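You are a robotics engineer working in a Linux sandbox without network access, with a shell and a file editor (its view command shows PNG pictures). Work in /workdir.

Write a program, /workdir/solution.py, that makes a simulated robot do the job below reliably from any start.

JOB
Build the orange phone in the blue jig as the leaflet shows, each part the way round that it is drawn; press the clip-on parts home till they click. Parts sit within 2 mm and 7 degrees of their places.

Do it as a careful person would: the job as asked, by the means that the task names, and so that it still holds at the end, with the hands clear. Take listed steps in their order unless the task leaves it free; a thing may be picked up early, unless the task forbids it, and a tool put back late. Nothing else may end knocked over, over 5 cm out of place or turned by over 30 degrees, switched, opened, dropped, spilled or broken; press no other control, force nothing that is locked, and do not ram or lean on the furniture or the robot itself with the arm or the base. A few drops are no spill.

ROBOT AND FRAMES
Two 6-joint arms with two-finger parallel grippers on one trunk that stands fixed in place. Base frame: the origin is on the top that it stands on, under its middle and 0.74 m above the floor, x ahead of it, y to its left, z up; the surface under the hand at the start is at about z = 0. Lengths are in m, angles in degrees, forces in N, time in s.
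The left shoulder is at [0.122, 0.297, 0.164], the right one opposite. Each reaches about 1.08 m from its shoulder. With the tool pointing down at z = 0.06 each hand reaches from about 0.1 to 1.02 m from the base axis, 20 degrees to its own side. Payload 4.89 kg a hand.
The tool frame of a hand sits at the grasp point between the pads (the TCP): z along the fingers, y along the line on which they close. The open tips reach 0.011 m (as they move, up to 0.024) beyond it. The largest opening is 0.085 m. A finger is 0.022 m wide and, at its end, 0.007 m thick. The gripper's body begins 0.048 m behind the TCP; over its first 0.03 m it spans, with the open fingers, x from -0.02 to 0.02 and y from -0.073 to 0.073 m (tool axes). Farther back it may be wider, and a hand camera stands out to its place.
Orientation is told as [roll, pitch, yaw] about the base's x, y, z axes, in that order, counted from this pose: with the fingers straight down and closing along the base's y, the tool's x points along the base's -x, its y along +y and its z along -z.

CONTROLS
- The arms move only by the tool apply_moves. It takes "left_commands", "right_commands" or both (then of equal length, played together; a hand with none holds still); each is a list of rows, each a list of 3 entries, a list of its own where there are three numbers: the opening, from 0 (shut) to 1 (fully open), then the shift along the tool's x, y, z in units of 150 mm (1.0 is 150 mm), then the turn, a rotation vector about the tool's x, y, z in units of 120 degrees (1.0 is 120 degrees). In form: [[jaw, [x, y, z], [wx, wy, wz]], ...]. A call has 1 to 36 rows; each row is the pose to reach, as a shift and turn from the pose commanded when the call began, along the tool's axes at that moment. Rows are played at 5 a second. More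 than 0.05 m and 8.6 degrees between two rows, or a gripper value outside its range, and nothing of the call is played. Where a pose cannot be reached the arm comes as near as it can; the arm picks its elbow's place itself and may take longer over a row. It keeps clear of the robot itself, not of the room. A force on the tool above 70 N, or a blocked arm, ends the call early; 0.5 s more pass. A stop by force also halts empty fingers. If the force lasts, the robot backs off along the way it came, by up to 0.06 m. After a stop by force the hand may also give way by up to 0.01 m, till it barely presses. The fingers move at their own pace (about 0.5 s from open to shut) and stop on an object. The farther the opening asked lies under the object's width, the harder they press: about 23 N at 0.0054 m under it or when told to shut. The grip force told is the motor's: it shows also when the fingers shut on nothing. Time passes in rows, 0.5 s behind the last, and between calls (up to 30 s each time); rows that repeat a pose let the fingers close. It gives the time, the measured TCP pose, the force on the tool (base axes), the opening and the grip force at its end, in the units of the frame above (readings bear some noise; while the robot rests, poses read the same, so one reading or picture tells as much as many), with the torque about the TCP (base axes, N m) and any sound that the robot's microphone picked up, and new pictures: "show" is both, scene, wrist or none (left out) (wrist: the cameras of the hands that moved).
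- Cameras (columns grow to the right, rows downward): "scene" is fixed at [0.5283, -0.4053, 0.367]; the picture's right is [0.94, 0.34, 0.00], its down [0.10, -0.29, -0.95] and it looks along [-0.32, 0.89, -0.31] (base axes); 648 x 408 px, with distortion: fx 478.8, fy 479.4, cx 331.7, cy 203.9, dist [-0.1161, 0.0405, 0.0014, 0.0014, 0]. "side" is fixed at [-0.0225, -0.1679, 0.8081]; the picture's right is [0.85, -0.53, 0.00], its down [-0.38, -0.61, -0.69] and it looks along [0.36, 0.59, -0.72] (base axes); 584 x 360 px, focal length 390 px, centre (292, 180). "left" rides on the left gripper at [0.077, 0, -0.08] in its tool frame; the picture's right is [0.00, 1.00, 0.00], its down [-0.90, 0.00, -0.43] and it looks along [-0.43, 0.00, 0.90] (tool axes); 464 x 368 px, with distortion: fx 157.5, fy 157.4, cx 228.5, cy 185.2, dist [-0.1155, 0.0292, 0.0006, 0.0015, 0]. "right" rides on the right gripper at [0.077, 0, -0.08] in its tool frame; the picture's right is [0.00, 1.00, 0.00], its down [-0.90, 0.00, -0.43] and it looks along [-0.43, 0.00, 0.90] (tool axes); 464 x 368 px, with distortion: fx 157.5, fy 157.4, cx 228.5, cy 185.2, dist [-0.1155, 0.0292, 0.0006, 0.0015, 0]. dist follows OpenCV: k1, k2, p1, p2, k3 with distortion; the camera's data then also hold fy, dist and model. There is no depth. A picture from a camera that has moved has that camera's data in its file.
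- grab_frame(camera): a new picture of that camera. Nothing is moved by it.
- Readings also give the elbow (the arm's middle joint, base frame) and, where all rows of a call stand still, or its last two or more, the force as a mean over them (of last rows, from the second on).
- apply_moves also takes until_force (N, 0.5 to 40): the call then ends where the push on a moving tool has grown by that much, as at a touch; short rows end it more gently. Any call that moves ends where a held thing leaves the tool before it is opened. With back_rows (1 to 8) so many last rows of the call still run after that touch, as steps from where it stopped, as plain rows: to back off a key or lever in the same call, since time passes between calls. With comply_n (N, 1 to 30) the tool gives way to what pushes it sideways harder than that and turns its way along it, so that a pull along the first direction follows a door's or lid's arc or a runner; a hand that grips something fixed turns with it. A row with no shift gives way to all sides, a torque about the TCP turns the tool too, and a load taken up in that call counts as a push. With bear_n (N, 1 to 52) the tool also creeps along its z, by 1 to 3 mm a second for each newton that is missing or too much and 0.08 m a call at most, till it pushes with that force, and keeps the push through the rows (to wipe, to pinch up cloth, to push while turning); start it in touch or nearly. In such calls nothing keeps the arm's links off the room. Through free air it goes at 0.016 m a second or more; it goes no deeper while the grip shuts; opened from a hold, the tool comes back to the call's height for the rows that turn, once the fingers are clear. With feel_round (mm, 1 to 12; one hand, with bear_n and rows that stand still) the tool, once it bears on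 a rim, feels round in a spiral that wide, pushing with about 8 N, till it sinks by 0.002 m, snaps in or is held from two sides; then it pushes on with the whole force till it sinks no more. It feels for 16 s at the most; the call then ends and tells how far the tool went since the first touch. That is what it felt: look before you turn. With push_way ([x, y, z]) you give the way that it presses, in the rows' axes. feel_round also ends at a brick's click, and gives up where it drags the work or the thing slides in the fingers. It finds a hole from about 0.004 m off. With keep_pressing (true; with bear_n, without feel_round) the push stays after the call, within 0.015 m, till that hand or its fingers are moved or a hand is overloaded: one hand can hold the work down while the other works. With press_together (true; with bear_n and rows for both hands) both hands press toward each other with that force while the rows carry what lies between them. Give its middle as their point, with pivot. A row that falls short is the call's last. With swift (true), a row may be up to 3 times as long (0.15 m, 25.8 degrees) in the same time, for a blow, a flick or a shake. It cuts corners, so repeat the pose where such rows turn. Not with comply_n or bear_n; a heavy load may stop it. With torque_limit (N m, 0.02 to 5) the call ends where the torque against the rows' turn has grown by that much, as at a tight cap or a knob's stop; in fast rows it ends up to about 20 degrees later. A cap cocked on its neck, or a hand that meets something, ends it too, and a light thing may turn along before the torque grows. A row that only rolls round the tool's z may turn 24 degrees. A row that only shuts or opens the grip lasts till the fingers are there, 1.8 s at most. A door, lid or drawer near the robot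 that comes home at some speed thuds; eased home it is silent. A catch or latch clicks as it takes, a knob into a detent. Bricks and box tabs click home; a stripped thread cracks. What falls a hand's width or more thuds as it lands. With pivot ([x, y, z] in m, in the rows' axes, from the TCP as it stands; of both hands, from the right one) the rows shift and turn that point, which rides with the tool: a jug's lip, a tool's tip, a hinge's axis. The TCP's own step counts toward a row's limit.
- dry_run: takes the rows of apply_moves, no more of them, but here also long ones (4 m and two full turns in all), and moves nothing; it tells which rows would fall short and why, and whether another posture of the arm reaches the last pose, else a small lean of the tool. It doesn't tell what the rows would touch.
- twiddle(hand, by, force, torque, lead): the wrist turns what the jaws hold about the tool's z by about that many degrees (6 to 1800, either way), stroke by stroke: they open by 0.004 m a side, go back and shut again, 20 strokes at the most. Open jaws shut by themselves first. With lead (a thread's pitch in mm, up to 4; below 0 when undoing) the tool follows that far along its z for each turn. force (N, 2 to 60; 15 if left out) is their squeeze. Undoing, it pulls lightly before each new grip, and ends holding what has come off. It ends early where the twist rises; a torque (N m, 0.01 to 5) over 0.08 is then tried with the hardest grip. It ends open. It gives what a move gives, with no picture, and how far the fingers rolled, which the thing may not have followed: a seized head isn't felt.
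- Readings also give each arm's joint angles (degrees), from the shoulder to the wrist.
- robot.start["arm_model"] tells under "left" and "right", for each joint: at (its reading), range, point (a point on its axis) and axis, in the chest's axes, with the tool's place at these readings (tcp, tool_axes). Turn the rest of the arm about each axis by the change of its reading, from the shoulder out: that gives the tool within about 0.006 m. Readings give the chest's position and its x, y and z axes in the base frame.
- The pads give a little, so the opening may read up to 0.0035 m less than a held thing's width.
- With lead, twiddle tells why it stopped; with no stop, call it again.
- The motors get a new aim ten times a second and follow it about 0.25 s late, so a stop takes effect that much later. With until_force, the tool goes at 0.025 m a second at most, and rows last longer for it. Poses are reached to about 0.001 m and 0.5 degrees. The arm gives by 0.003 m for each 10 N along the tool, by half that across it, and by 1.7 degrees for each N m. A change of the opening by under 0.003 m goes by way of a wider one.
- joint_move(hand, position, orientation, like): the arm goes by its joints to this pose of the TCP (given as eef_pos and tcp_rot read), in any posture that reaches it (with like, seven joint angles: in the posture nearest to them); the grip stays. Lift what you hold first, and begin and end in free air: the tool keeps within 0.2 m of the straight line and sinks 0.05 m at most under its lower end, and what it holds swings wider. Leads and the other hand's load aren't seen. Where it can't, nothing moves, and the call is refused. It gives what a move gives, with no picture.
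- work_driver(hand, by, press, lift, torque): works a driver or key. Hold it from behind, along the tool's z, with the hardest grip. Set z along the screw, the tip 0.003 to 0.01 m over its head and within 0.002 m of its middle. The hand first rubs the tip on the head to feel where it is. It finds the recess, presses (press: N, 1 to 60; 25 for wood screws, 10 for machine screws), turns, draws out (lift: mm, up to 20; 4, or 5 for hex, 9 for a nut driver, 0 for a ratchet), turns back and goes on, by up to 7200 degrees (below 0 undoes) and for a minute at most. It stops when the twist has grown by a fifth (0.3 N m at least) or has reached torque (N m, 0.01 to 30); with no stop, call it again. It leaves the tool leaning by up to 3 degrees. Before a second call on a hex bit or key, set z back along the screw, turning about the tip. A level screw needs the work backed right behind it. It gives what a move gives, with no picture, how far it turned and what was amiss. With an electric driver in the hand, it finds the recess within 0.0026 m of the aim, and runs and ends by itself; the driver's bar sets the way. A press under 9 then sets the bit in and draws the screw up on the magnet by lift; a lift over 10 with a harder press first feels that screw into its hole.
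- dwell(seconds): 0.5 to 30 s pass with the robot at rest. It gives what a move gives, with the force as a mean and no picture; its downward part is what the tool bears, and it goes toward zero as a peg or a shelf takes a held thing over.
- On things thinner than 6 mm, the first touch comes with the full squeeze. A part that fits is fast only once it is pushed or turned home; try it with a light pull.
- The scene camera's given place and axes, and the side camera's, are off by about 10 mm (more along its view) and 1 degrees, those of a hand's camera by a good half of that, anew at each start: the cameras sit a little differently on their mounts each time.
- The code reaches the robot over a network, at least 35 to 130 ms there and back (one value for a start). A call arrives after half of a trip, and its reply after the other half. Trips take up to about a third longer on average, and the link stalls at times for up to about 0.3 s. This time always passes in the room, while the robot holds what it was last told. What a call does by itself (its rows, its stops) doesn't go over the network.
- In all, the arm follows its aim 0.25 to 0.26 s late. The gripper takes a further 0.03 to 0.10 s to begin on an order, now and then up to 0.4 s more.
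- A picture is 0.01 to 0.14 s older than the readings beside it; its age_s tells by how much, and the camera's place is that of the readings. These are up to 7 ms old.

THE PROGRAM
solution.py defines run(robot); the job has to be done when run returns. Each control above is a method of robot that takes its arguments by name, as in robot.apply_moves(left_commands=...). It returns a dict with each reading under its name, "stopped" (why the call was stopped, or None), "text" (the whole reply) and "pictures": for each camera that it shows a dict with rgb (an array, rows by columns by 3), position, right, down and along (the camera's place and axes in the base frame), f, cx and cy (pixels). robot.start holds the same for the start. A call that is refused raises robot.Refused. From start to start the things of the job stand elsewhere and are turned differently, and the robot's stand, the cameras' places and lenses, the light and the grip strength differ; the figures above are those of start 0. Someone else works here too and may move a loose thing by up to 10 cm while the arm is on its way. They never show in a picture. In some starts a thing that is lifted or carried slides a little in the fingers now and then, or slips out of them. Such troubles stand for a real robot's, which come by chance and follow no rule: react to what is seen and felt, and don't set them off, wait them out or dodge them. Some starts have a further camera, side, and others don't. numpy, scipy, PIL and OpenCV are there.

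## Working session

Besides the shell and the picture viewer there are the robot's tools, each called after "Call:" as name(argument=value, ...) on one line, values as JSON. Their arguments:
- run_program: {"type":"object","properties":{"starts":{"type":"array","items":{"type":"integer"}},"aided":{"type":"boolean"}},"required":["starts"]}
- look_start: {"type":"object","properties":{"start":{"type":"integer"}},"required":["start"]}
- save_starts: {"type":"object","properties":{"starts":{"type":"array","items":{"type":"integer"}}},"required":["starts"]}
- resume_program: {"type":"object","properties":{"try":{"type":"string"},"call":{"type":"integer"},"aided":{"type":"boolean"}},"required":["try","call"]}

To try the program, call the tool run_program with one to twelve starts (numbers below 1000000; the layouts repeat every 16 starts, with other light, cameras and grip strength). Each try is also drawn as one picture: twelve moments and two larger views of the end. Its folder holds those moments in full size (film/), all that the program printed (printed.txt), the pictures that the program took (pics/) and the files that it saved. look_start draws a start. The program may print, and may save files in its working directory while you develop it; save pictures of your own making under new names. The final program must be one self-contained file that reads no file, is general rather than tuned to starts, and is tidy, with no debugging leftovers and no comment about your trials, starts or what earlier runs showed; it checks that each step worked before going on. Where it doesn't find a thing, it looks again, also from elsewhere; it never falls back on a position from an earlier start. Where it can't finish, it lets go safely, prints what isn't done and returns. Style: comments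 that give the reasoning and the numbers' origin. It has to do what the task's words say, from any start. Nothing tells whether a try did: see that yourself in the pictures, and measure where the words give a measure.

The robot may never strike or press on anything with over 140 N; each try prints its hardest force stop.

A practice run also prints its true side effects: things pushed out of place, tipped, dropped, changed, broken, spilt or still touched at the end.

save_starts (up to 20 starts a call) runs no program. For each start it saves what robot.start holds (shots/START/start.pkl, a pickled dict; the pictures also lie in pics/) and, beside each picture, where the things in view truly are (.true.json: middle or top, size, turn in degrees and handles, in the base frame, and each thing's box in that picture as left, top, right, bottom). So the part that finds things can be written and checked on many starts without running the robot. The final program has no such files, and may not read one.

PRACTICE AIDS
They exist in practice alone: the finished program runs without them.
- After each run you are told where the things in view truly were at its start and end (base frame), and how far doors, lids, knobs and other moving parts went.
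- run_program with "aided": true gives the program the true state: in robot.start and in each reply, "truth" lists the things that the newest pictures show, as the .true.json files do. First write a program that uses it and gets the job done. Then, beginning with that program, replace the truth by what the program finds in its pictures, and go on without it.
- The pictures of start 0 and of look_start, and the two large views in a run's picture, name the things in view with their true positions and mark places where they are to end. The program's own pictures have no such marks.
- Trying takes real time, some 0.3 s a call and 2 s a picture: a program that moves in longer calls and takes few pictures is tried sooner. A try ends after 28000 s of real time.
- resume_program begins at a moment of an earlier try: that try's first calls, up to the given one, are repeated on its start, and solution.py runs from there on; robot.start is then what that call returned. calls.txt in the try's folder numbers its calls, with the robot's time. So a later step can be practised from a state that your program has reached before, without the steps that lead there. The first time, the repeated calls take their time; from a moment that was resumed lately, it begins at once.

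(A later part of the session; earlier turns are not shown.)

```bash
cd /workdir; grep -n heard runs/020_start9/printed.txt runs/019_start9/printed.txt | cut -c1-250; cat src/00_head.py src/10_view.py src/20_room.py
```

```text
runs/020_start9/printed.txt:113:   >> 535 right joints allow a turn about the tool's z of: [220.0, -120.0] / heard: snap
runs/020_start9/printed.txt:153:   >> 566 right joints allow a turn about the tool's z of: [310.0, -30.0] / heard: snap
runs/020_start9/printed.txt:155:   >> 567 right joints allow a turn about the tool's z of: [310.0, -30.0] / heard: pop
runs/020_start9/printed.txt:157:   >> 568 right joints allow a turn about the tool's z of: [310.0, -30.0] / heard: snap
runs/020_start9/printed.txt:208:   >> 608 right joints allow a turn about the tool's z of: [220.0, -120.0] / heard: snap
runs/020_start9/printed.txt:276:   >> 662 right joints allow a turn about the tool's z of: [130.0, -210.0] / heard: snap
runs/020_start9/printed.txt:332:   >> 706 right joints allow a turn about the tool's z of: [130.0, -210.0] / heard: snap
runs/020_start9/printed.txt:465:   >> 815 right joints allow a turn about the tool's z of: [320.0, -20.0] / heard: snap
from itertools import islice

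import cv2
import numpy as np
from scipy.spatial.transform import Rotation

MM = 0.001


class Trouble(Exception):
    """A step did not work out; the message says what was seen or felt."""


def wrap(angle, period=360.0):
    """The angle (degrees) brought into -period/2 .. period/2."""
    return (angle + period / 2) % period - period / 2


def turn_z(angle):
    c, s = np.cos(np.radians(angle)), np.sin(np.radians(angle))
    return np.array([[c, -s, 0], [s, c, 0], [0, 0, 1.0]])


def turn_by(vector):
    """Rotation matrix of a rotation vector in degrees."""
    return cv2.Rodrigues(np.radians(np.asarray(vector, float)))[0]


def turn_of(matrix):
    """Rotation vector in degrees of a rotation matrix."""
    return Rotation.from_matrix(matrix).as_rotvec(degrees=True)


def yaw_of(matrix):
    return np.degrees(np.arctan2(matrix[1, 0], matrix[0, 0]))


def unit(vector):
    return vector / np.linalg.norm(vector, axis=-1, keepdims=True)


class Frame:
    """A rigid placement: origin p (m) and axes R (columns)."""

    def __init__(self, p=(0, 0, 0), R=None):
        self.p = np.array(p, float)
        self.R = np.eye(3) if R is None else np.array(R, float)

    def __matmul__(self, other):
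        return Frame(self.p + self.R @ other.p, self.R @ other.R)

    def __call__(self, points):
        return np.asarray(points, float) @ self.R.T + self.p

    def inverse(self):
        return Frame(-self.R.T @ self.p, self.R.T)

    def shifted(self, by):
        return Frame(self.p + by, self.R)

    @property
    def yaw(self):
        return yaw_of(self.R)

    @property
    def tilt(self):
        return np.degrees(np.arccos(min(1.0, abs(self.R[2, 2]))))


# ----------------------------------------------------------------------------------------------
# Pictures
# ----------------------------------------------------------------------------------------------
BENCH = np.array([85, 120, 92], np.float32)       # all pictures are scaled so that the bench has this colour


def tint(image):
    """Colour without brightness: log of red and of blue over green."""
    logs = np.log(image + 4.0)
    return logs[..., ::2] - logs[..., 1:2]


def balanced(image):
    """The picture without its colour cast and exposure, judged by the green bench that shows in each."""
    pixels = cv2.resize(image, None, fx=0.25, fy=0.25, interpolation=cv2.INTER_AREA).reshape(-1, 3)
    tints = tint(pixels)
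    green = (tints[:, 0] < -0.15) & (tints[:, 1] < -0.03) & (pixels[:, 1] > 30)
    return image * BENCH / np.median(pixels[green], 0) if green.sum() > 100 else image


class Mount:
    """Where a camera truly sits, relative to the place that its pictures state."""

    def __init__(self):
        self.error = Frame()
        self.known = False


class View:
    """One picture with its camera. Pictures of a hand's camera also know the tool and its opening."""

    def __init__(self, picture, mount, side=None, opening=0.085):
        self.image = balanced(np.asarray(picture["rgb"], np.float32))
        self.focal = np.array([picture["f"], picture.get("fy", picture["f"])])
        self.centre = np.array([picture["cx"], picture["cy"]])
        self.distortion = np.array(picture.get("dist", np.zeros(5)), float)
        u, _, vt = np.linalg.svd(np.array([picture["right"], picture["down"], picture["along"]]).T)
        self.stated = Frame(picture["position"], u @ vt)
        self.mount, self.side, self.opening = mount, side, opening
        self.tool = self.stated @ STATED_CAMERA.inverse() if side else None
        self._free = None

    @property
    def camera(self):
        return self.stated @ self.mount.error

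    def project(self, points, camera=None):
        """Pixels of points in the base frame; far off the picture for points outside the lens's field."""
        camera = camera or self.camera
        local = (points - camera.p) @ camera.R
        x, y = np.moveaxis(local[..., :2] / np.maximum(local[..., 2:], 1e-4), -1, 0)
        k1, k2, p1, p2, k3 = self.distortion
        r2 = np.minimum(x * x + y * y, 7.0)
        gain = 1 + r2 * (k1 + r2 * (k2 + r2 * k3))
        bent = np.stack([x * gain + 2 * p1 * x * y + p2 * (r2 + 2 * np.minimum(x * x, 7.0)),
                         y * gain + 2 * p2 * x * y + p1 * (r2 + 2 * np.minimum(y * y, 7.0))], -1)
        return np.clip(bent * self.focal + self.centre, -2000, 2000)

    @property
    def free(self):
        """1 where the picture shows the scene, 0 where the own gripper may hide it."""
        if self._free is None:
            self._free = np.ones(self.image.shape[:2], np.uint8)
            for corners in gripper_boxes(self.opening) if self.side else []:
                outline = cv2.convexHull(self.project(self.tool(corners)).astype(np.float32))
                cv2.fillConvexPoly(self._free, (16 * outline).round().astype(np.int32), 0, shift=4)
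            if not self.mount.known:        # the camera may sit 0.01 m off, which is 12 pixels at the fingers
                self._free = cv2.erode(self._free, np.ones((27, 27), np.uint8))
        return self._free

    def plan(self, frame, size, step):
        """The picture as seen square-on to a frame's xy plane, and where it is valid.

        The result is centred on the frame; rows run along its x, columns along its y.
        """
        x, y = np.meshgrid(*[(np.arange(n) - (n - 1) / 2) * step for n in size], indexing="ij")
        pixels = self.project(frame(np.stack([x, y, 0 * x], -1))).astype(np.float32)
        image = cv2.remap(self.image, pixels, None, cv2.INTER_LINEAR, borderMode=cv2.BORDER_REPLICATE)
        return image, cv2.remap(self.free, pixels, None, cv2.INTER_NEAREST) > 0

    def grain(self, point):
        """The size in m of a pixel on a level surface at this point; large where it is not shown."""
        pixels = self.project(np.asarray(point) + [[0, 0, 0], [MM, 0, 0], [0, MM, 0]])
        column, row = pixels[0].round().astype(int)
        height, width = self.free.shape
        if not (3 <= row < height - 3 and 3 <= column < width - 3 and self.free[row, column]):
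            return 1.0
        return MM / np.linalg.svd(pixels[1:] - pixels[0])[1][1]


# The hand camera as the task states it: its place on the tool, and its right, down and along.
STATED_CAMERA = Frame([0.077, 0, -0.08], np.array([[0, 1, 0], [-0.9025, 0, -0.4307], [-0.4307, 0, 0.9025]]).T)


def fingertip(opening):
    """How far the tips reach beyond the TCP: the linkage swings them on an arc (measured by touch)."""
    return np.interp(opening, [0, 0.01, 0.017, 0.026, 0.034, 0.043, 0.051, 0.061, 0.069, 0.085],
                     [0.0238, 0.0243, 0.0241, 0.0237, 0.0231, 0.0221, 0.0208, 0.0186, 0.0163, 0.011])


def gripper_boxes(opening):
    """Corners (tool axes) of convex pieces that cover the fingers, their linkage and the body."""
    tip, pad = fingertip(opening), opening / 2
    pieces = [[(0.0115, pad, pad + 0.009, tip), (0.0115, pad, pad + 0.011, tip - 0.038)],
              [(0.009, pad + 0.004, pad + 0.016, tip - 0.004), (0.009, pad + 0.004, pad + 0.022, tip - 0.038)],
              [(0.015, pad + 0.001, pad + 0.03, tip - 0.034), (0.02, 0.004, 0.075, -0.06)]]
    boxes = [np.array([[sx * x, sy * y, z] for x, y0, y1, z in piece for y in (y0, y1) for sx in (1, -1)])
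             for piece in pieces for sy in (1, -1)]
    return boxes + [np.array([[x, y, z] for x in (-0.02, 0.02) for y in (-0.04, 0.04) for z in (-0.048, -0.08)])]


# ----------------------------------------------------------------------------------------------
# The room: walls and the leaflet, from where the green bench top ends
# ----------------------------------------------------------------------------------------------
def bench_maps(views, frame, size, step):
    """Per cell of the bench plane: in how many views it is green, and in how many it shows at all."""
    green, seen = np.zeros(size, np.float32), np.zeros(size, np.float32)
    for view in views:
        image, valid = view.plan(frame, size, step)
        tints = tint(cv2.GaussianBlur(image, (0, 0), 0.7))
        likely = valid & (tints[..., 0] < -0.15) & (tints[..., 1] < -0.03)
        if likely.sum() > 200:
            bench = np.median(tints[likely], 0)
            green += valid & (np.linalg.norm(tints - bench, axis=-1) < 0.42 * np.linalg.norm(bench))
            seen += valid
    return green, seen


def survey_room(room, views, doubt):
    """Puts the side wall, the back wall and the leaflet into the room, each grown by doubt (m)."""
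    step, size, middle = 0.004, (240, 560), np.array([0.42, 0.15, 0.0])
    green, seen = bench_maps(views, Frame(middle), size, step)
    x, y = [middle[i] + (np.arange(size[i]) - (size[i] - 1) / 2) * step for i in (0, 1)]
    bench = cv2.morphologyEx((green > 0).astype(np.uint8), cv2.MORPH_OPEN, np.ones((3, 3), np.uint8))
    # A wall stands where the rows or columns with bench in them end. The walls are square to the robot.
    side_wall = y[bench.sum(0) > 10].max()
    back_wall = x[bench.sum(1) > 10].max()
    room.put("side wall", Frame([0, side_wall - doubt, 0]), [((0, -1, 0), (0, 0, 0))])
    room.put("back wall", Frame([back_wall - doubt, 0, 0]), [((-1, 0, 0), (0, 0, 0))])

    # The leaflet is an A3 sheet leaning back at 60 degrees on a foot 0.19 m deep. No view shows green
    # within that footprint, and some show green right round it.
    width, depth = 0.42, 0.19
    evidence = np.where(green > 0, 1.0, np.where(seen > 0, -1.0, 0.0)).astype(np.float32)
    u, v = np.meshgrid(np.arange(-12, 48) * step, np.arange(-66, 67) * step, indexing="ij")
    best = (-np.inf,)
    for yaw in np.arange(-10, 10.1, 0.5):
        a, b, _ = np.moveaxis(np.stack([u, v, 0 * u], -1) @ turn_z(yaw), -1, 0)
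        outside = np.maximum(-a, abs(b) - width / 2)
        weights = np.where(outside < -0.016, -0.2, np.where(outside < 0.016, np.clip(outside / step, -1, 1), 0))
        scores = cv2.matchTemplate(evidence, (weights * (a < depth - 0.03)).astype(np.float32), cv2.TM_CCORR)
        scores[x[12:][:len(scores)] > back_wall - depth + 0.03] = -np.inf
        scores[x[12:][:len(scores)] < back_wall - depth - 0.12] = -np.inf
        scores[:, y[66:][:scores.shape[1]] > side_wall - width / 2] = -np.inf
        scores[:, y[66:][:scores.shape[1]] < side_wall - 1.0] = -np.inf
        row, column = np.unravel_index(scores.argmax(), scores.shape)
        if scores[row, column] > best[0]:
            best = (scores[row, column], Frame([x[row + 12], y[column + 66], 0], turn_z(yaw)))
    leaflet = best[1]
    slope = [((-0.866, 0, 0.5), (-doubt, 0, 0)), ((0, 0, 1), (0, 0, 0.26 + doubt))]
    room.put("leaflet", leaflet, slope + [((0, s, 0), (0, s * (width / 2 + doubt), 0)) for s in (1, -1)])
    # Another job's leaflet stands farther right, over 0.5 m on.
    room.put("next leaflet", Frame(leaflet.p - [0.03, 0.65, 0]), slope + [((0, 1, 0), (0, 0, 0))])
    return side_wall, back_wall, leaflet
```

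```bash
cd /workdir; cat src/30_fit.py src/35_parts.py src/38_search.py
```

```text
# ----------------------------------------------------------------------------------------------
# Shapes, and fitting them to pictures
# ----------------------------------------------------------------------------------------------
# Typical colours of top faces in balanced pictures.
PALETTE = dict(
    ground=(0, 0, 0), black=(32, 35, 32), glass=(20, 22, 20), plate=(70, 78, 72), post=(32, 34, 31), grey=(80, 87, 80),
    white=(160, 170, 152), steel=(125, 135, 120), gold=(160, 145, 80), brass=(160, 135, 60), copper=(160, 100, 50),
    red=(135, 45, 35), orange=(160, 88, 27), rust=(100, 48, 14), yellow=(160, 140, 45), cream=(160, 165, 130),
    green=(40, 120, 75), board=(26, 66, 40), teal=(28, 72, 70), blue=(36, 72, 102), navy=(25, 48, 76),
    azure=(37, 80, 135), purple=(70, 42, 92), lens=(12, 14, 23), ring=(40, 43, 40), leg=(20, 22, 20), hole=(35, 38, 33))


def box(x, y, length, width, corner=0.0):
    """Outline (mm) of a rectangle about x, y with rounded corners."""
    angles = np.radians([q * 90 + a for q in range(4) for a in ((0, 22.5, 45, 67.5, 90) if corner else (45,))])
    signs = np.repeat([[1, 1], [-1, 1], [-1, -1], [1, -1]], len(angles) // 4, 0)
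    return [x, y] + signs * [length / 2 - corner, width / 2 - corner] + corner * np.c_[np.cos(angles), np.sin(angles)]


def disc(x, y, diameter):
    angles = np.radians(np.arange(0, 360, 15))
    return [x, y] + diameter / 2 * np.c_[np.cos(angles), np.sin(angles)]


def solid(outline, bottom, top, colour, foot=None):
    """A convex block between two heights (mm); foot is its outline at the bottom, if that differs."""
    rings = [np.c_[ring, np.full(len(ring), z)] * MM for ring, z in ((outline, top), (outline if foot is None else foot, bottom))]
    return [(*rings, colour)]


def mark(outline, height, colour):
    """A flat print, or a hole, on a face."""
    return solid(outline, height + 0.01, height + 0.01, colour)


class Shape:
    """Blocks in a part's own axes: x along the phone to its bottom end, z up from the part's foot.

    level is the height (mm) of the face that shows most; sag is how far the foot hangs below a pedestal.
    """

    FINE = 3            # samples per cell and axis when drawing
    SIDE_SHADE = 0.6    # upright faces get about this share of a top face's light

    def __init__(self, level, *solids, sag=0.0):
        self.level, self.sag = level * MM, sag * MM
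        self.solids = sorted(sum(solids, []), key=lambda s: s[0][0, 2])
        self.colours = ["ground"] + sorted({colour for _, _, colour in self.solids})
        self.paint = np.array([PALETTE[colour] for colour in self.colours], np.float32)
        self.points = np.vstack([ring for top, foot, _ in self.solids for ring in (top, foot)])
        self.reach = np.linalg.norm(self.points[:, :2], axis=1).max()
        self.height = self.points[:, 2].max()

    def cast(self, points, eye):
        """Where the rays from the eye through these points meet the level."""
        return eye[:2] + (points[:, :2] - eye[:2]) * (eye[2] - self.level) / np.maximum(eye[2] - points[:, 2:], MM)

    def draw(self, eye, middle, size, step):
        """Each colour's share of each cell of a plan (as View.plan gives it), seen from the eye."""
        canvas = np.zeros(np.multiply(size, self.FINE), np.uint8)
        origin = (np.array(canvas.shape) - 1) / 2
        for top, foot, colour in self.solids:
            rings = [((self.cast(ring, eye) - middle) * self.FINE / step + origin)[:, ::-1] for ring in (top, foot)]
            # Filling includes the outline's own samples, so it is drawn in by half a sample.
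            rings = [((r - 0.5 * np.sign(np.round(r - r.mean(0), 3))) * 16).round().astype(np.int32) for r in rings]
            index = 2 * self.colours.index(colour)
            if foot[0, 2] < top[0, 2]:
                cv2.fillConvexPoly(canvas, cv2.convexHull(np.vstack(rings)), index + 1, shift=4)
            cv2.fillConvexPoly(canvas, rings[0], index, shift=4)
        rows, columns = np.ogrid[:canvas.shape[0], :canvas.shape[1]]
        count = 2 * len(self.colours)
        cells = (rows // self.FINE * size[1] + columns // self.FINE) * count + canvas
        shares = np.bincount(cells.ravel(), minlength=size[0] * size[1] * count).reshape(*size, count)
        shares = shares.astype(np.float32) / self.FINE ** 2
        return shares[..., ::2] + self.SIDE_SHADE * shares[..., 1::2]


def blur(image, sigma):
    return cv2.GaussianBlur(image, (0, 0), sigma).reshape(image.shape)


class Comparison:
    """A shape drawn at a pose and compared with a view.

    Each colour's value is solved for, and only detail of about the size soft (m) or a pixel is
    compared, so light, colour cast, gloss and soft shadows hardly matter. Gives the normal equations
    (weight, pull) for a small shift and turn of the shape about its origin in the base's axes.
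    """

    def __init__(self, view, shape, pose, soft=0.0):
        eye = pose.inverse()(view.camera.p)
        pixel = np.linalg.norm(eye - [0, 0, shape.level]) / view.focal[0]
        smooth = np.hypot(0.6 * pixel, soft)
        sigma = step = np.hypot(0.45 * pixel, smooth)       # the camera's own blur is about 0.45 pixels
        outline = shape.cast(shape.points, eye)
        low, high = outline.min(0) - 5 * sigma, outline.max(0) + 5 * sigma
        middle, size = (low + high) / 2, np.minimum((high - low) / step, 900).astype(int) + 1
        fine = 1 if step < 1.2 * pixel else 3
        image, valid = view.plan(pose @ Frame([*middle, shape.level]), fine * size, step / fine)
        centres = np.s_[fine // 2::fine, fine // 2::fine]
        image, valid = blur(image, fine * smooth / step)[centres].copy(), valid[centres]
        shares = blur(shape.draw(eye, middle, size, step), 0.96)
        clear = cv2.erode(valid.astype(np.float32), np.ones((3, 3), np.uint8))[..., None]
        valid = (clear[..., 0] > 0) & (blur(shares[..., 0], 1.5) < 0.995)
        self.shown = np.sum(valid * (1 - shares[..., 0])) / np.sum(1 - shares[..., 0])
        self.weight, self.pull, self.explained = np.zeros((6, 6)), np.zeros(6), 0.0
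        if valid.sum() < 40:
            return
        means = (shares[valid] ** 3).T @ image[valid] / ((shares[valid] ** 3).sum(0)[:, None] + 1e-9)
        detail, layers = [a - 0.9 * blur(a * clear, 2.5) / (blur(clear, 2.5) + 1e-4) for a in (image, shares)]
        seen, drawn = detail[valid], layers[valid]
        trust = np.ones((len(seen), 1), np.float32)
        for _ in range(2):
            ridge = 0.15 * np.eye(len(means))
            colours = np.linalg.solve(drawn.T @ (drawn * trust) + ridge, drawn.T @ (seen * trust) + ridge @ means)
            miss = seen - drawn @ colours.astype(np.float32)
            energy = np.zeros(size, np.float32)
            energy[valid] = (miss ** 2).sum(1)
            # Glints, neighbours and hard shadows leave large misses; those places count less.
            scale = 2 * energy[valid].mean() + 3.0
            trust = 1 / (1 + blur(energy, 1.0)[valid][:, None] / scale)
        predicted = layers @ colours.astype(np.float32)
        slopes = [cv2.Sobel(predicted, cv2.CV_32F, dx, 1 - dx, ksize=1)[valid] / (2 * step) for dx in (0, 1)]
        x, y = ((np.argwhere(valid) - (size - 1) / 2) * step + middle).T
        z, one, nil = shape.level + 0 * x, 1 + 0 * x, 0 * x
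        rise = np.stack([nil, nil, one, y, -x, nil], 1) / (eye[2] - shape.level)
        motion = [np.stack([one, nil, nil, nil, z, -y], 1) + rise * (x - eye[0])[:, None],
                  np.stack([nil, one, nil, -z, nil, x], 1) + rise * (y - eye[1])[:, None]]
        # Neighbouring cells share their errors, so about ten of them count as one measurement.
        trust = trust[:, 0] / (10 * np.sum(trust * miss ** 2) / trust.sum() + 10)
        for slope, moves in zip(slopes, motion):
            self.pull -= moves.T @ (trust * (slope * miss).sum(1))
            for other_slope, other_moves in zip(slopes, motion):
                self.weight += moves.T @ (other_moves * (trust * (slope * other_slope).sum(1))[:, None])
        axes = np.kron(np.eye(2), pose.R)
        self.weight, self.pull = axes @ self.weight @ axes.T, axes @ self.pull
        self.explained = 1 - np.sum(miss ** 2) / np.sum((seen - seen.mean(0)) ** 2)
        self.colours, self.image, self.shares, self.valid = colours, image, shares, valid
        self.detail, self.predicted = detail, predicted


def nudged(pose, change):
    """A pose shifted and turned about its origin by a six-vector (m, radians; base axes)."""
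    return Frame(pose.p + change[:3], turn_by(np.degrees(change[3:])) @ pose.R)


def offset(pose, reference):
    return np.r_[pose.p - reference.p, np.radians(turn_of(pose.R @ reference.R.T))]


def fit(views, shape, guess, free, softs=(1.2 * MM, 0.6 * MM, 0.0)):
    """The pose at which the shape agrees best with the views, and the last comparisons.

    free names what may change, in the guess's own axes: x, y, z for shifts and X, Y, Z for turns.
    """
    moves = np.kron(np.eye(2), guess.R)[:, ["xyzXYZ".index(name) for name in free]]
    # A weak pull (5 mm, 10 degrees) toward the guess keeps in place what the pictures do not tell.
    prior = np.diag(1 / np.repeat([5 * MM, np.radians(10)], 3) ** 2)
    pose = guess
    for soft in softs:
        for _ in range(6):
            compared = [Comparison(view, shape, pose, soft) for view in views]
            weight = prior + sum(c.weight for c in compared)
            pull = sum(c.pull for c in compared) - prior @ offset(pose, guess)
            change = moves @ np.linalg.solve(moves.T @ weight @ moves, moves.T @ pull)
            moved = np.linalg.norm(change[:3]) + shape.reach * np.linalg.norm(change[3:])
            pose = nudged(pose, change * min(1.0, (2 * soft + MM) / (moved + 1e-9)))
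            if moved < 0.03 * MM + 0.15 * soft:
                break
    return pose, compared


def calibrate(views, shape, pose):
    """Finds a hand camera's mount, and the place and yaw of a shape lying level, from views of it."""
    mount = views[0].mount
    for soft in np.repeat([6, 3, 1.2, 0.0], 5) * MM:
        weight, pull = np.diag(1 / np.repeat([0.02, 0.05, 0.05], 3) ** 2), np.zeros(9)
        for view in views:
            # To a picture, moving the camera is the same as moving the shape the other way.
            camera, moves = view.camera, np.zeros((6, 9))
            moves[:3, :3] = moves[3:, 3:6] = -camera.R
            moves[:3, 3:6] = -np.cross(camera.R.T, pose.p - camera.p).T
            moves[0, 6] = moves[1, 7] = moves[5, 8] = 1
            compared = Comparison(view, shape, pose, soft)
            weight += moves.T @ compared.weight @ moves
            pull += moves.T @ compared.pull
        change = np.linalg.solve(weight, pull)
        mount.error = mount.error @ nudged(Frame(), change[:6])
        pose = nudged(pose, np.r_[change[6:8], 0, 0, 0, change[8]])
    return pose, [Comparison(view, shape, pose).explained for view in views]
# ----------------------------------------------------------------------------------------------
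# The jig and the parts. All sizes are in mm, measured in close pictures of the hand cameras.
# ----------------------------------------------------------------------------------------------
BOTH = (1, -1)
CORNERS = [(i, j) for i in BOTH for j in BOTH]


def rim(outline, bottom, top, colour="black", closed=True):
    """The thin walls round a pocket. They lean outward, so they funnel a part in."""
    walls = []
    for a, b in zip(outline[:None if closed else -1], np.roll(outline, -1, 0)):
        out = unit(np.array([b[1] - a[1], a[0] - b[0]]))
        foot = np.array([a, b, b + 0.7 * out, a + 0.7 * out])
        walls += solid(foot + 0.45 * out, bottom, top, colour, foot)
    return walls


def block(length, width, height, colour, *details):
    return Shape(height, solid(box(0, 0, length, width), 0, height, colour), *details)


def bracket(length, *details):
    """A thin plate on two legs."""
    legs = [solid(box(0, s * 27.5, length - 2, 1), 0, 8, "leg") for s in BOTH]
    return Shape(8.8, *legs, solid(box(0, 0, length, 56.7), 8, 8.8, "black"), *details)


JIG_PAD = 15.8
JIG = Shape(
    7.9, solid(box(0, 0, 198, 111, 6), 0, 7.9, "blue"), mark(np.array([[-82, 10], [-96.3, 0], [-82, -10]]), 7.9, "red"),
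    solid(box(0, 0, 133, 49), 7.9, JIG_PAD, "black"),
    *[solid(disc(91 * i, 47 * j, 6.3), 7.9, 9, "steel") + solid(box(60.5 * i, 33.5 * j, 18, 4), 7.9, 20.7, "white")
      + solid(box(71.5 * i, 22.2 * j, 4, 18), 7.9, 20.7, "white") for i, j in CORNERS])

PLATE, POSTS, BOARD = 3.3, 4.5, 5.7         # heights of the frame's floor, its posts and the boards' faces
FRAME = Shape(
    PLATE, solid(box(0, 0, 138, 62, 5), 0, 1.6, "glass"), solid(box(0, 0, 133.7, 57.8, 4), 1.6, PLATE, "plate"),
    mark(np.array([[-32.5, -2], [-39.7, -7], [-32.5, -12]]), PLATE, "red"),
    *[rim(outline, PLATE, 5.3) for outline in (box(-57.5, -17, 13.6, 9.6), box(-58.5, 0, 9.6, 13.6), box(-58.5, 17, 10.6, 10.6),
                                               box(54, 16.5, 17.6, 17.6), disc(54, -19.5, 11.6))],
    *[rim(([17, 0] + [i, j] * np.array([[24.3, 17.3], [24.3, 26.3], [15.3, 26.3]]))[::i * j], PLATE, 5.3, closed=False)
      for i, j in CORNERS],
    *[solid(disc(x, y, 4.6), PLATE, POSTS, "post") for x, y in ((-45, 21), (-29.5, 0), (-14, -21), (48, 3), (60, 3))],
    *[solid(disc(x, y, 4.6), PLATE, POSTS, "gold") + solid(disc(x, y, 0.8), POSTS, 7.5, "gold", disc(x, y, 2))
      for x, y in ((-45, -21), (-14, 21), (48, -8), (60, -8))])

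MAIN_BOARD = block(
    38.6, 52.8, 1.2, "board", *[mark(disc(15.3 * s, 20.7 * s, 2.7), 1.2, "hole") for s in BOTH],
    rim(box(-10.5, 16.5, 14.4, 14.4), 1.2, 3), rim(box(-10.5, 0, 11.4, 11.4), 1.2, 3),
    rim(box(8.5, -9.5, 14.2, 8.2), 1.2, 3, "steel"), solid(box(14.5, -21, 4, 8), 1.2, 2.5, "white"),
    *[mark(outline, 1.2, "gold") for outline in (box(-10.5, 16.5, 9, 3), box(-10.5, 0, 6, 3), box(8, 6.5, 18, 18),
                                                 box(-7.5, -16, 10, 12), *[box(x, -9.5, 1.2, 5) for x in (4.5, 8.5, 12.5)])],
    solid(box(8, 6.5, 16, 16), 1.2, 3, "black"), solid(box(-7.5, -16, 8, 10), 1.2, 3, "black"))

PORT_BOARD = block(
    19.8, 17.6, 1.2, "navy", *[mark(disc(6 * s, -5, 2.8), 1.2, "hole") for s in BOTH],
    solid(box(-5.5, 3.1, 4, 8), 1.2, 2.5, "white"), solid(box(6.3, 3.1, 7.1, 8.6), 1.2, 4.3, "steel"))

LINK_STRIP = Shape(
    1.7, solid(np.array([[-10, -14.1], [10, 7.1], [10, 14.1], [-10, -7.1]]), 1, 1.7, "orange"),
    *[solid(box(20 * s, 10.6 * s, 20.3, 7), 1, 1.7, "orange") + solid(box(31.75 * s, 10.6 * s, 6, 9), 0, 2.2, "black")
      + mark(box(31.75 * s, 10.6 * s, 5, 7.4), 2.2, "steel") for s in BOTH], sag=1)

BACK_COVER = Shape(
    13.5, solid(box(0, 0, 138, 62, 5), 0, 13.5, "orange"), rim(box(-40, 8.25, 15.3, 33.4), 13.5, 14.9, "rust"),
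    *[mark(disc(x, y, diameter), 13.5, "hole") for x, y, diameter in ((-40, 16.5, 9.8), (-40, 0, 8.6), (-20.5, 0, 13.8))])


class Part:
    """A part and its place in the phone.

    place: x, y and the foot's height in the frame's axes. symmetry: the turn (degrees) after which it
    looks the same, 0 if round. sides: length, width and top of the faces that the pads can hold.
    presses: the spots (x, y, height) on which it is pressed home.
    """

    def __init__(self, name, shape, place, symmetry, sides, presses=None):
        self.name, self.shape, self.symmetry = name, shape, symmetry
        self.place = Frame(np.array(place) * MM)
        self.sides = np.array(sides) * MM
        self.presses = np.array(presses) * MM if presses else np.array([[0, 0, shape.height]])


def shield(length, width, colour, hole_x, hole_y):
    return block(length, width, 3.9, colour, *[mark(disc(hole_x * i, hole_y * j, 1.15), 3.9, "black") for i, j in CORNERS])


PARTS = [
    Part("phone frame", FRAME, (0, 0, 0), 360, (138, 62, 1.6), [(10, 0, PLATE)]),
    Part("headphone jack", block(12.6, 8.6, 5, "red", *[mark(box(0, 2 * s, 9, 1.1), 5, "gold") for s in BOTH]),
         (-57.5, -17, PLATE), 180, (12.6, 8.6, 5)),
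    Part("earpiece", block(8.6, 12.6, 5, "white", mark(box(0, 0, 4, 9, 1.7), 5, "grey")),
         (-58.5, 0, PLATE), 180, (8.6, 12.6, 5)),
    Part("selfie camera", block(9.6, 9.6, 4.7, "purple", solid(disc(0, 0, 6.5), 4.7, 4.9, "black")),
         (-58.5, 17, PLATE), 90, (9.6, 9.6, 4.7)),
    Part("vibration motor", Shape(4, solid(disc(0, 0, 10.6), 0, 4, "steel"), mark(disc(0, 0, 8.4), 4, "azure")),
         (54, -19.5, PLATE), 0, (10.6, 10.6, 4)),
    Part("loudspeaker", block(16.6, 16.6, 5, "black", mark(disc(0, 0, 13), 5, "grey")),
         (54, 16.5, PLATE), 90, (16.6, 16.6, 5)),
    Part("main board", MAIN_BOARD, (-29.5, 0, POSTS), 360, (38.6, 52.8, 1.1), [(4, 0, 3)]),
    Part("port board", PORT_BOARD, (54, -3, POSTS), 360, (19.8, 17.6, 1.2), [(5, 3, 4.3)]),
    Part("wide camera", block(10.6, 10.6, 4.3, "brass", solid(disc(0, 0, 7.7), 4.3, 5.8, "black")),
         (-40, 0, BOARD), 90, (10.6, 10.6, 4.2)),
    Part("main camera", block(13.6, 13.6, 4.2, "black", solid(disc(0, 0, 9.4), 4.2, 5.7, "ring"), mark(disc(0, 0, 6.6), 5.7, "lens")),
         (-40, 16.5, BOARD), 90, (13.6, 13.6, 4.2)),
    Part("square shield", shield(17.7, 17.7, "steel", 4.5, 4.5), (-21.5, 6.5, BOARD), 90, (17.7, 17.7, 3.9)),
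    Part("card reader", block(13.8, 7.9, 3.8, "yellow", mark(box(0, 0, 9, 4.9), 3.8, "steel")),
         (-21, -9.5, BOARD), 180, (13.8, 7.9, 3.8)),
    Part("copper shield", shield(9.8, 11.8, "copper", 2.5, 3), (-37, -16, BOARD), 180, (9.8, 11.8, 3.9)),
    Part("battery", block(47.4, 51.6, 5.3, "teal", mark(box(-19.6, 0, 7.1, 50.6), 5.3, "cream")),
         (17, 0, PLATE), 360, (47.4, 51.6, 5.3)),
    Part("link strip", LINK_STRIP, (16.75, -10.5, 7.6), 180, (69.5, 99, 2), [(31.75 * s, 10.6 * s, 2.2) for s in BOTH]),
    Part("large bracket", bracket(38.7, mark(disc(-10.5, 16.5, 11.8), 8.8, "hole"), mark(disc(-10.5, 0, 10), 8.8, "hole"),
                                  mark(box(8, 21, 12, 3), 8.8, "gold"), mark(box(8, -19, 12, 8), 8.8, "gold"),
                                  rim(disc(8.9, 0, 12.5), 8.8, 10.3, "ring")),
         (-29.5, 0, PLATE), 360, (38.7, 56.7, 8.8), [(4, 0, 10.3)]),
    Part("small bracket", bracket(18.8, *[mark(box(0, 18 * s, 12, 6), 8.8, "gold") for s in BOTH]),
         (54, 0, PLATE), 180, (18.8, 56.7, 8.8)),
    Part("fingerprint reader", Shape(3.9, solid(disc(0, 0, 11.7), 0, 3.9, "green"), mark(disc(0, 0, 11.7), 3.9, "steel"),
                                     mark(disc(0, 0, 9.4), 3.91, "green")),
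         (-20.6, 0, PLATE + 8.8), 0, (11.7, 11.7, 3.9)),
    Part("back cover", BACK_COVER, (0, 0, 1.6), 360, (138, 62, 13.5), [(0, 0, 13.5)]),
    Part("camera cover", Shape(3.9, solid(box(0, 0, 14.5, 32.6, 2), 0, 3.9, "black"),
                               *[mark(disc(0, 8.2 * s, 10), 3.9, "ring") + mark(disc(0, 8.2 * s, 7.1), 3.91, "lens") for s in BOTH]),
         (-40, 8.25, 15.1), 180, (14.5, 32.6, 3.9)),
]


# ----------------------------------------------------------------------------------------------
# Searching pictures for a shape
# ----------------------------------------------------------------------------------------------
SEARCH_LEVEL = 0.012        # about the middle between the tops of parts on the bench and on pedestals


def templates(shape, symmetry, step):
    """For each yaw: the shape's colours from straight above, the ground's share, and a window round it."""
    half = int(shape.reach / step) + 4
    shares = shape.draw(np.array([0, 0, 1.0]), np.zeros(2), (2 * half + 1,) * 2, step)
    layers = blur(np.dstack([shares @ shape.paint, 1 - shares[..., 0]]), 0.8)
    # From one yaw to the next the far corner moves by about two cells.
    for yaw in np.linspace(0, symmetry, max(1, round(np.radians(symmetry) * shape.reach / step / 2)), endpoint=False):
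        turned = cv2.warpAffine(layers, cv2.getRotationMatrix2D((half, half), yaw, 1), layers.shape[:2])
        window = np.minimum(1, 3 * blur(turned[..., 3], 1.5))
        yield yaw, turned[..., :3], 1 - turned[..., 3], window


def search(view, shape, symmetry, near=None, count=2):
    """The places in a view that look most like the shape lying face up: (score, point, yaw) each.

    The score is the share of the contrast in the window that the shape explains, given the best ground
    colour and a brightness between 0.6 and 1.6 of the usual. The points lie at SEARCH_LEVEL.
    """
    eye = view.camera.p
    height = eye[2] - SEARCH_LEVEL
    step = max(0.9 * height / view.focal[0], np.ptp(shape.points[:, :2], axis=0).min() / 18)
    # The search goes out to 45 degrees from the vertical, or 0.025 m round a given point.
    size = 2 * int(((height if near is None else 0.025) + shape.reach) / step) + 1
    centre = Frame([*(eye if near is None else near)[:2], SEARCH_LEVEL])
    fine = 1 if step < 1.5 * height / view.focal[0] else 3
    image, valid = view.plan(centre, (fine * size,) * 2, step / fine)
    image = blur(cv2.resize(image, (size, size), interpolation=cv2.INTER_AREA), 0.5)
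    valid = cv2.resize(valid.astype(np.float32), (size, size), interpolation=cv2.INTER_AREA)
    power = (image ** 2).sum(-1)

    def summed(layer, kernel):
        return cv2.filter2D(layer, -1, kernel, borderType=cv2.BORDER_CONSTANT)

    best, best_yaw = np.zeros((size, size), np.float32), np.zeros((size, size))
    for yaw, paint, ground, window in templates(shape, symmetry, step):
        bare = ground * window / np.sqrt(np.sum(ground ** 2 * window))
        paint = paint - ground[..., None] * np.tensordot(bare, paint, 2) / np.sum(bare * ground)
        along = sum(summed(image[..., i], paint[..., i] * window) for i in range(3))
        norm, total = np.sum(paint ** 2 * window[..., None]), summed(power, window)
        gain = np.clip(along / norm, 0.6, 1.6)
        miss = total - (summed(image, bare) ** 2).sum(-1) - 2 * gain * along + gain ** 2 * norm
        contrast = total - (summed(image, window) ** 2).sum(-1) / window.sum()
        score = 1 - (miss + 20 * window.sum()) / (contrast + 20 * window.sum())      # 20: the pictures' grain, squared
        score[summed(valid, window) < 0.9 * window.sum()] = 0
        best_yaw[score > best] = yaw
        best = np.maximum(best, score)
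    found = []
    for _ in range(count):
        cell = np.unravel_index(best.argmax(), best.shape)
        if best[cell] > 0:
            found.append((best[cell], centre([*(np.array(cell) - size // 2) * step, 0]), best_yaw[cell]))
        cv2.circle(best, (int(cell[1]), int(cell[0])), len(window) // 2, 0, -1)
    return found
```

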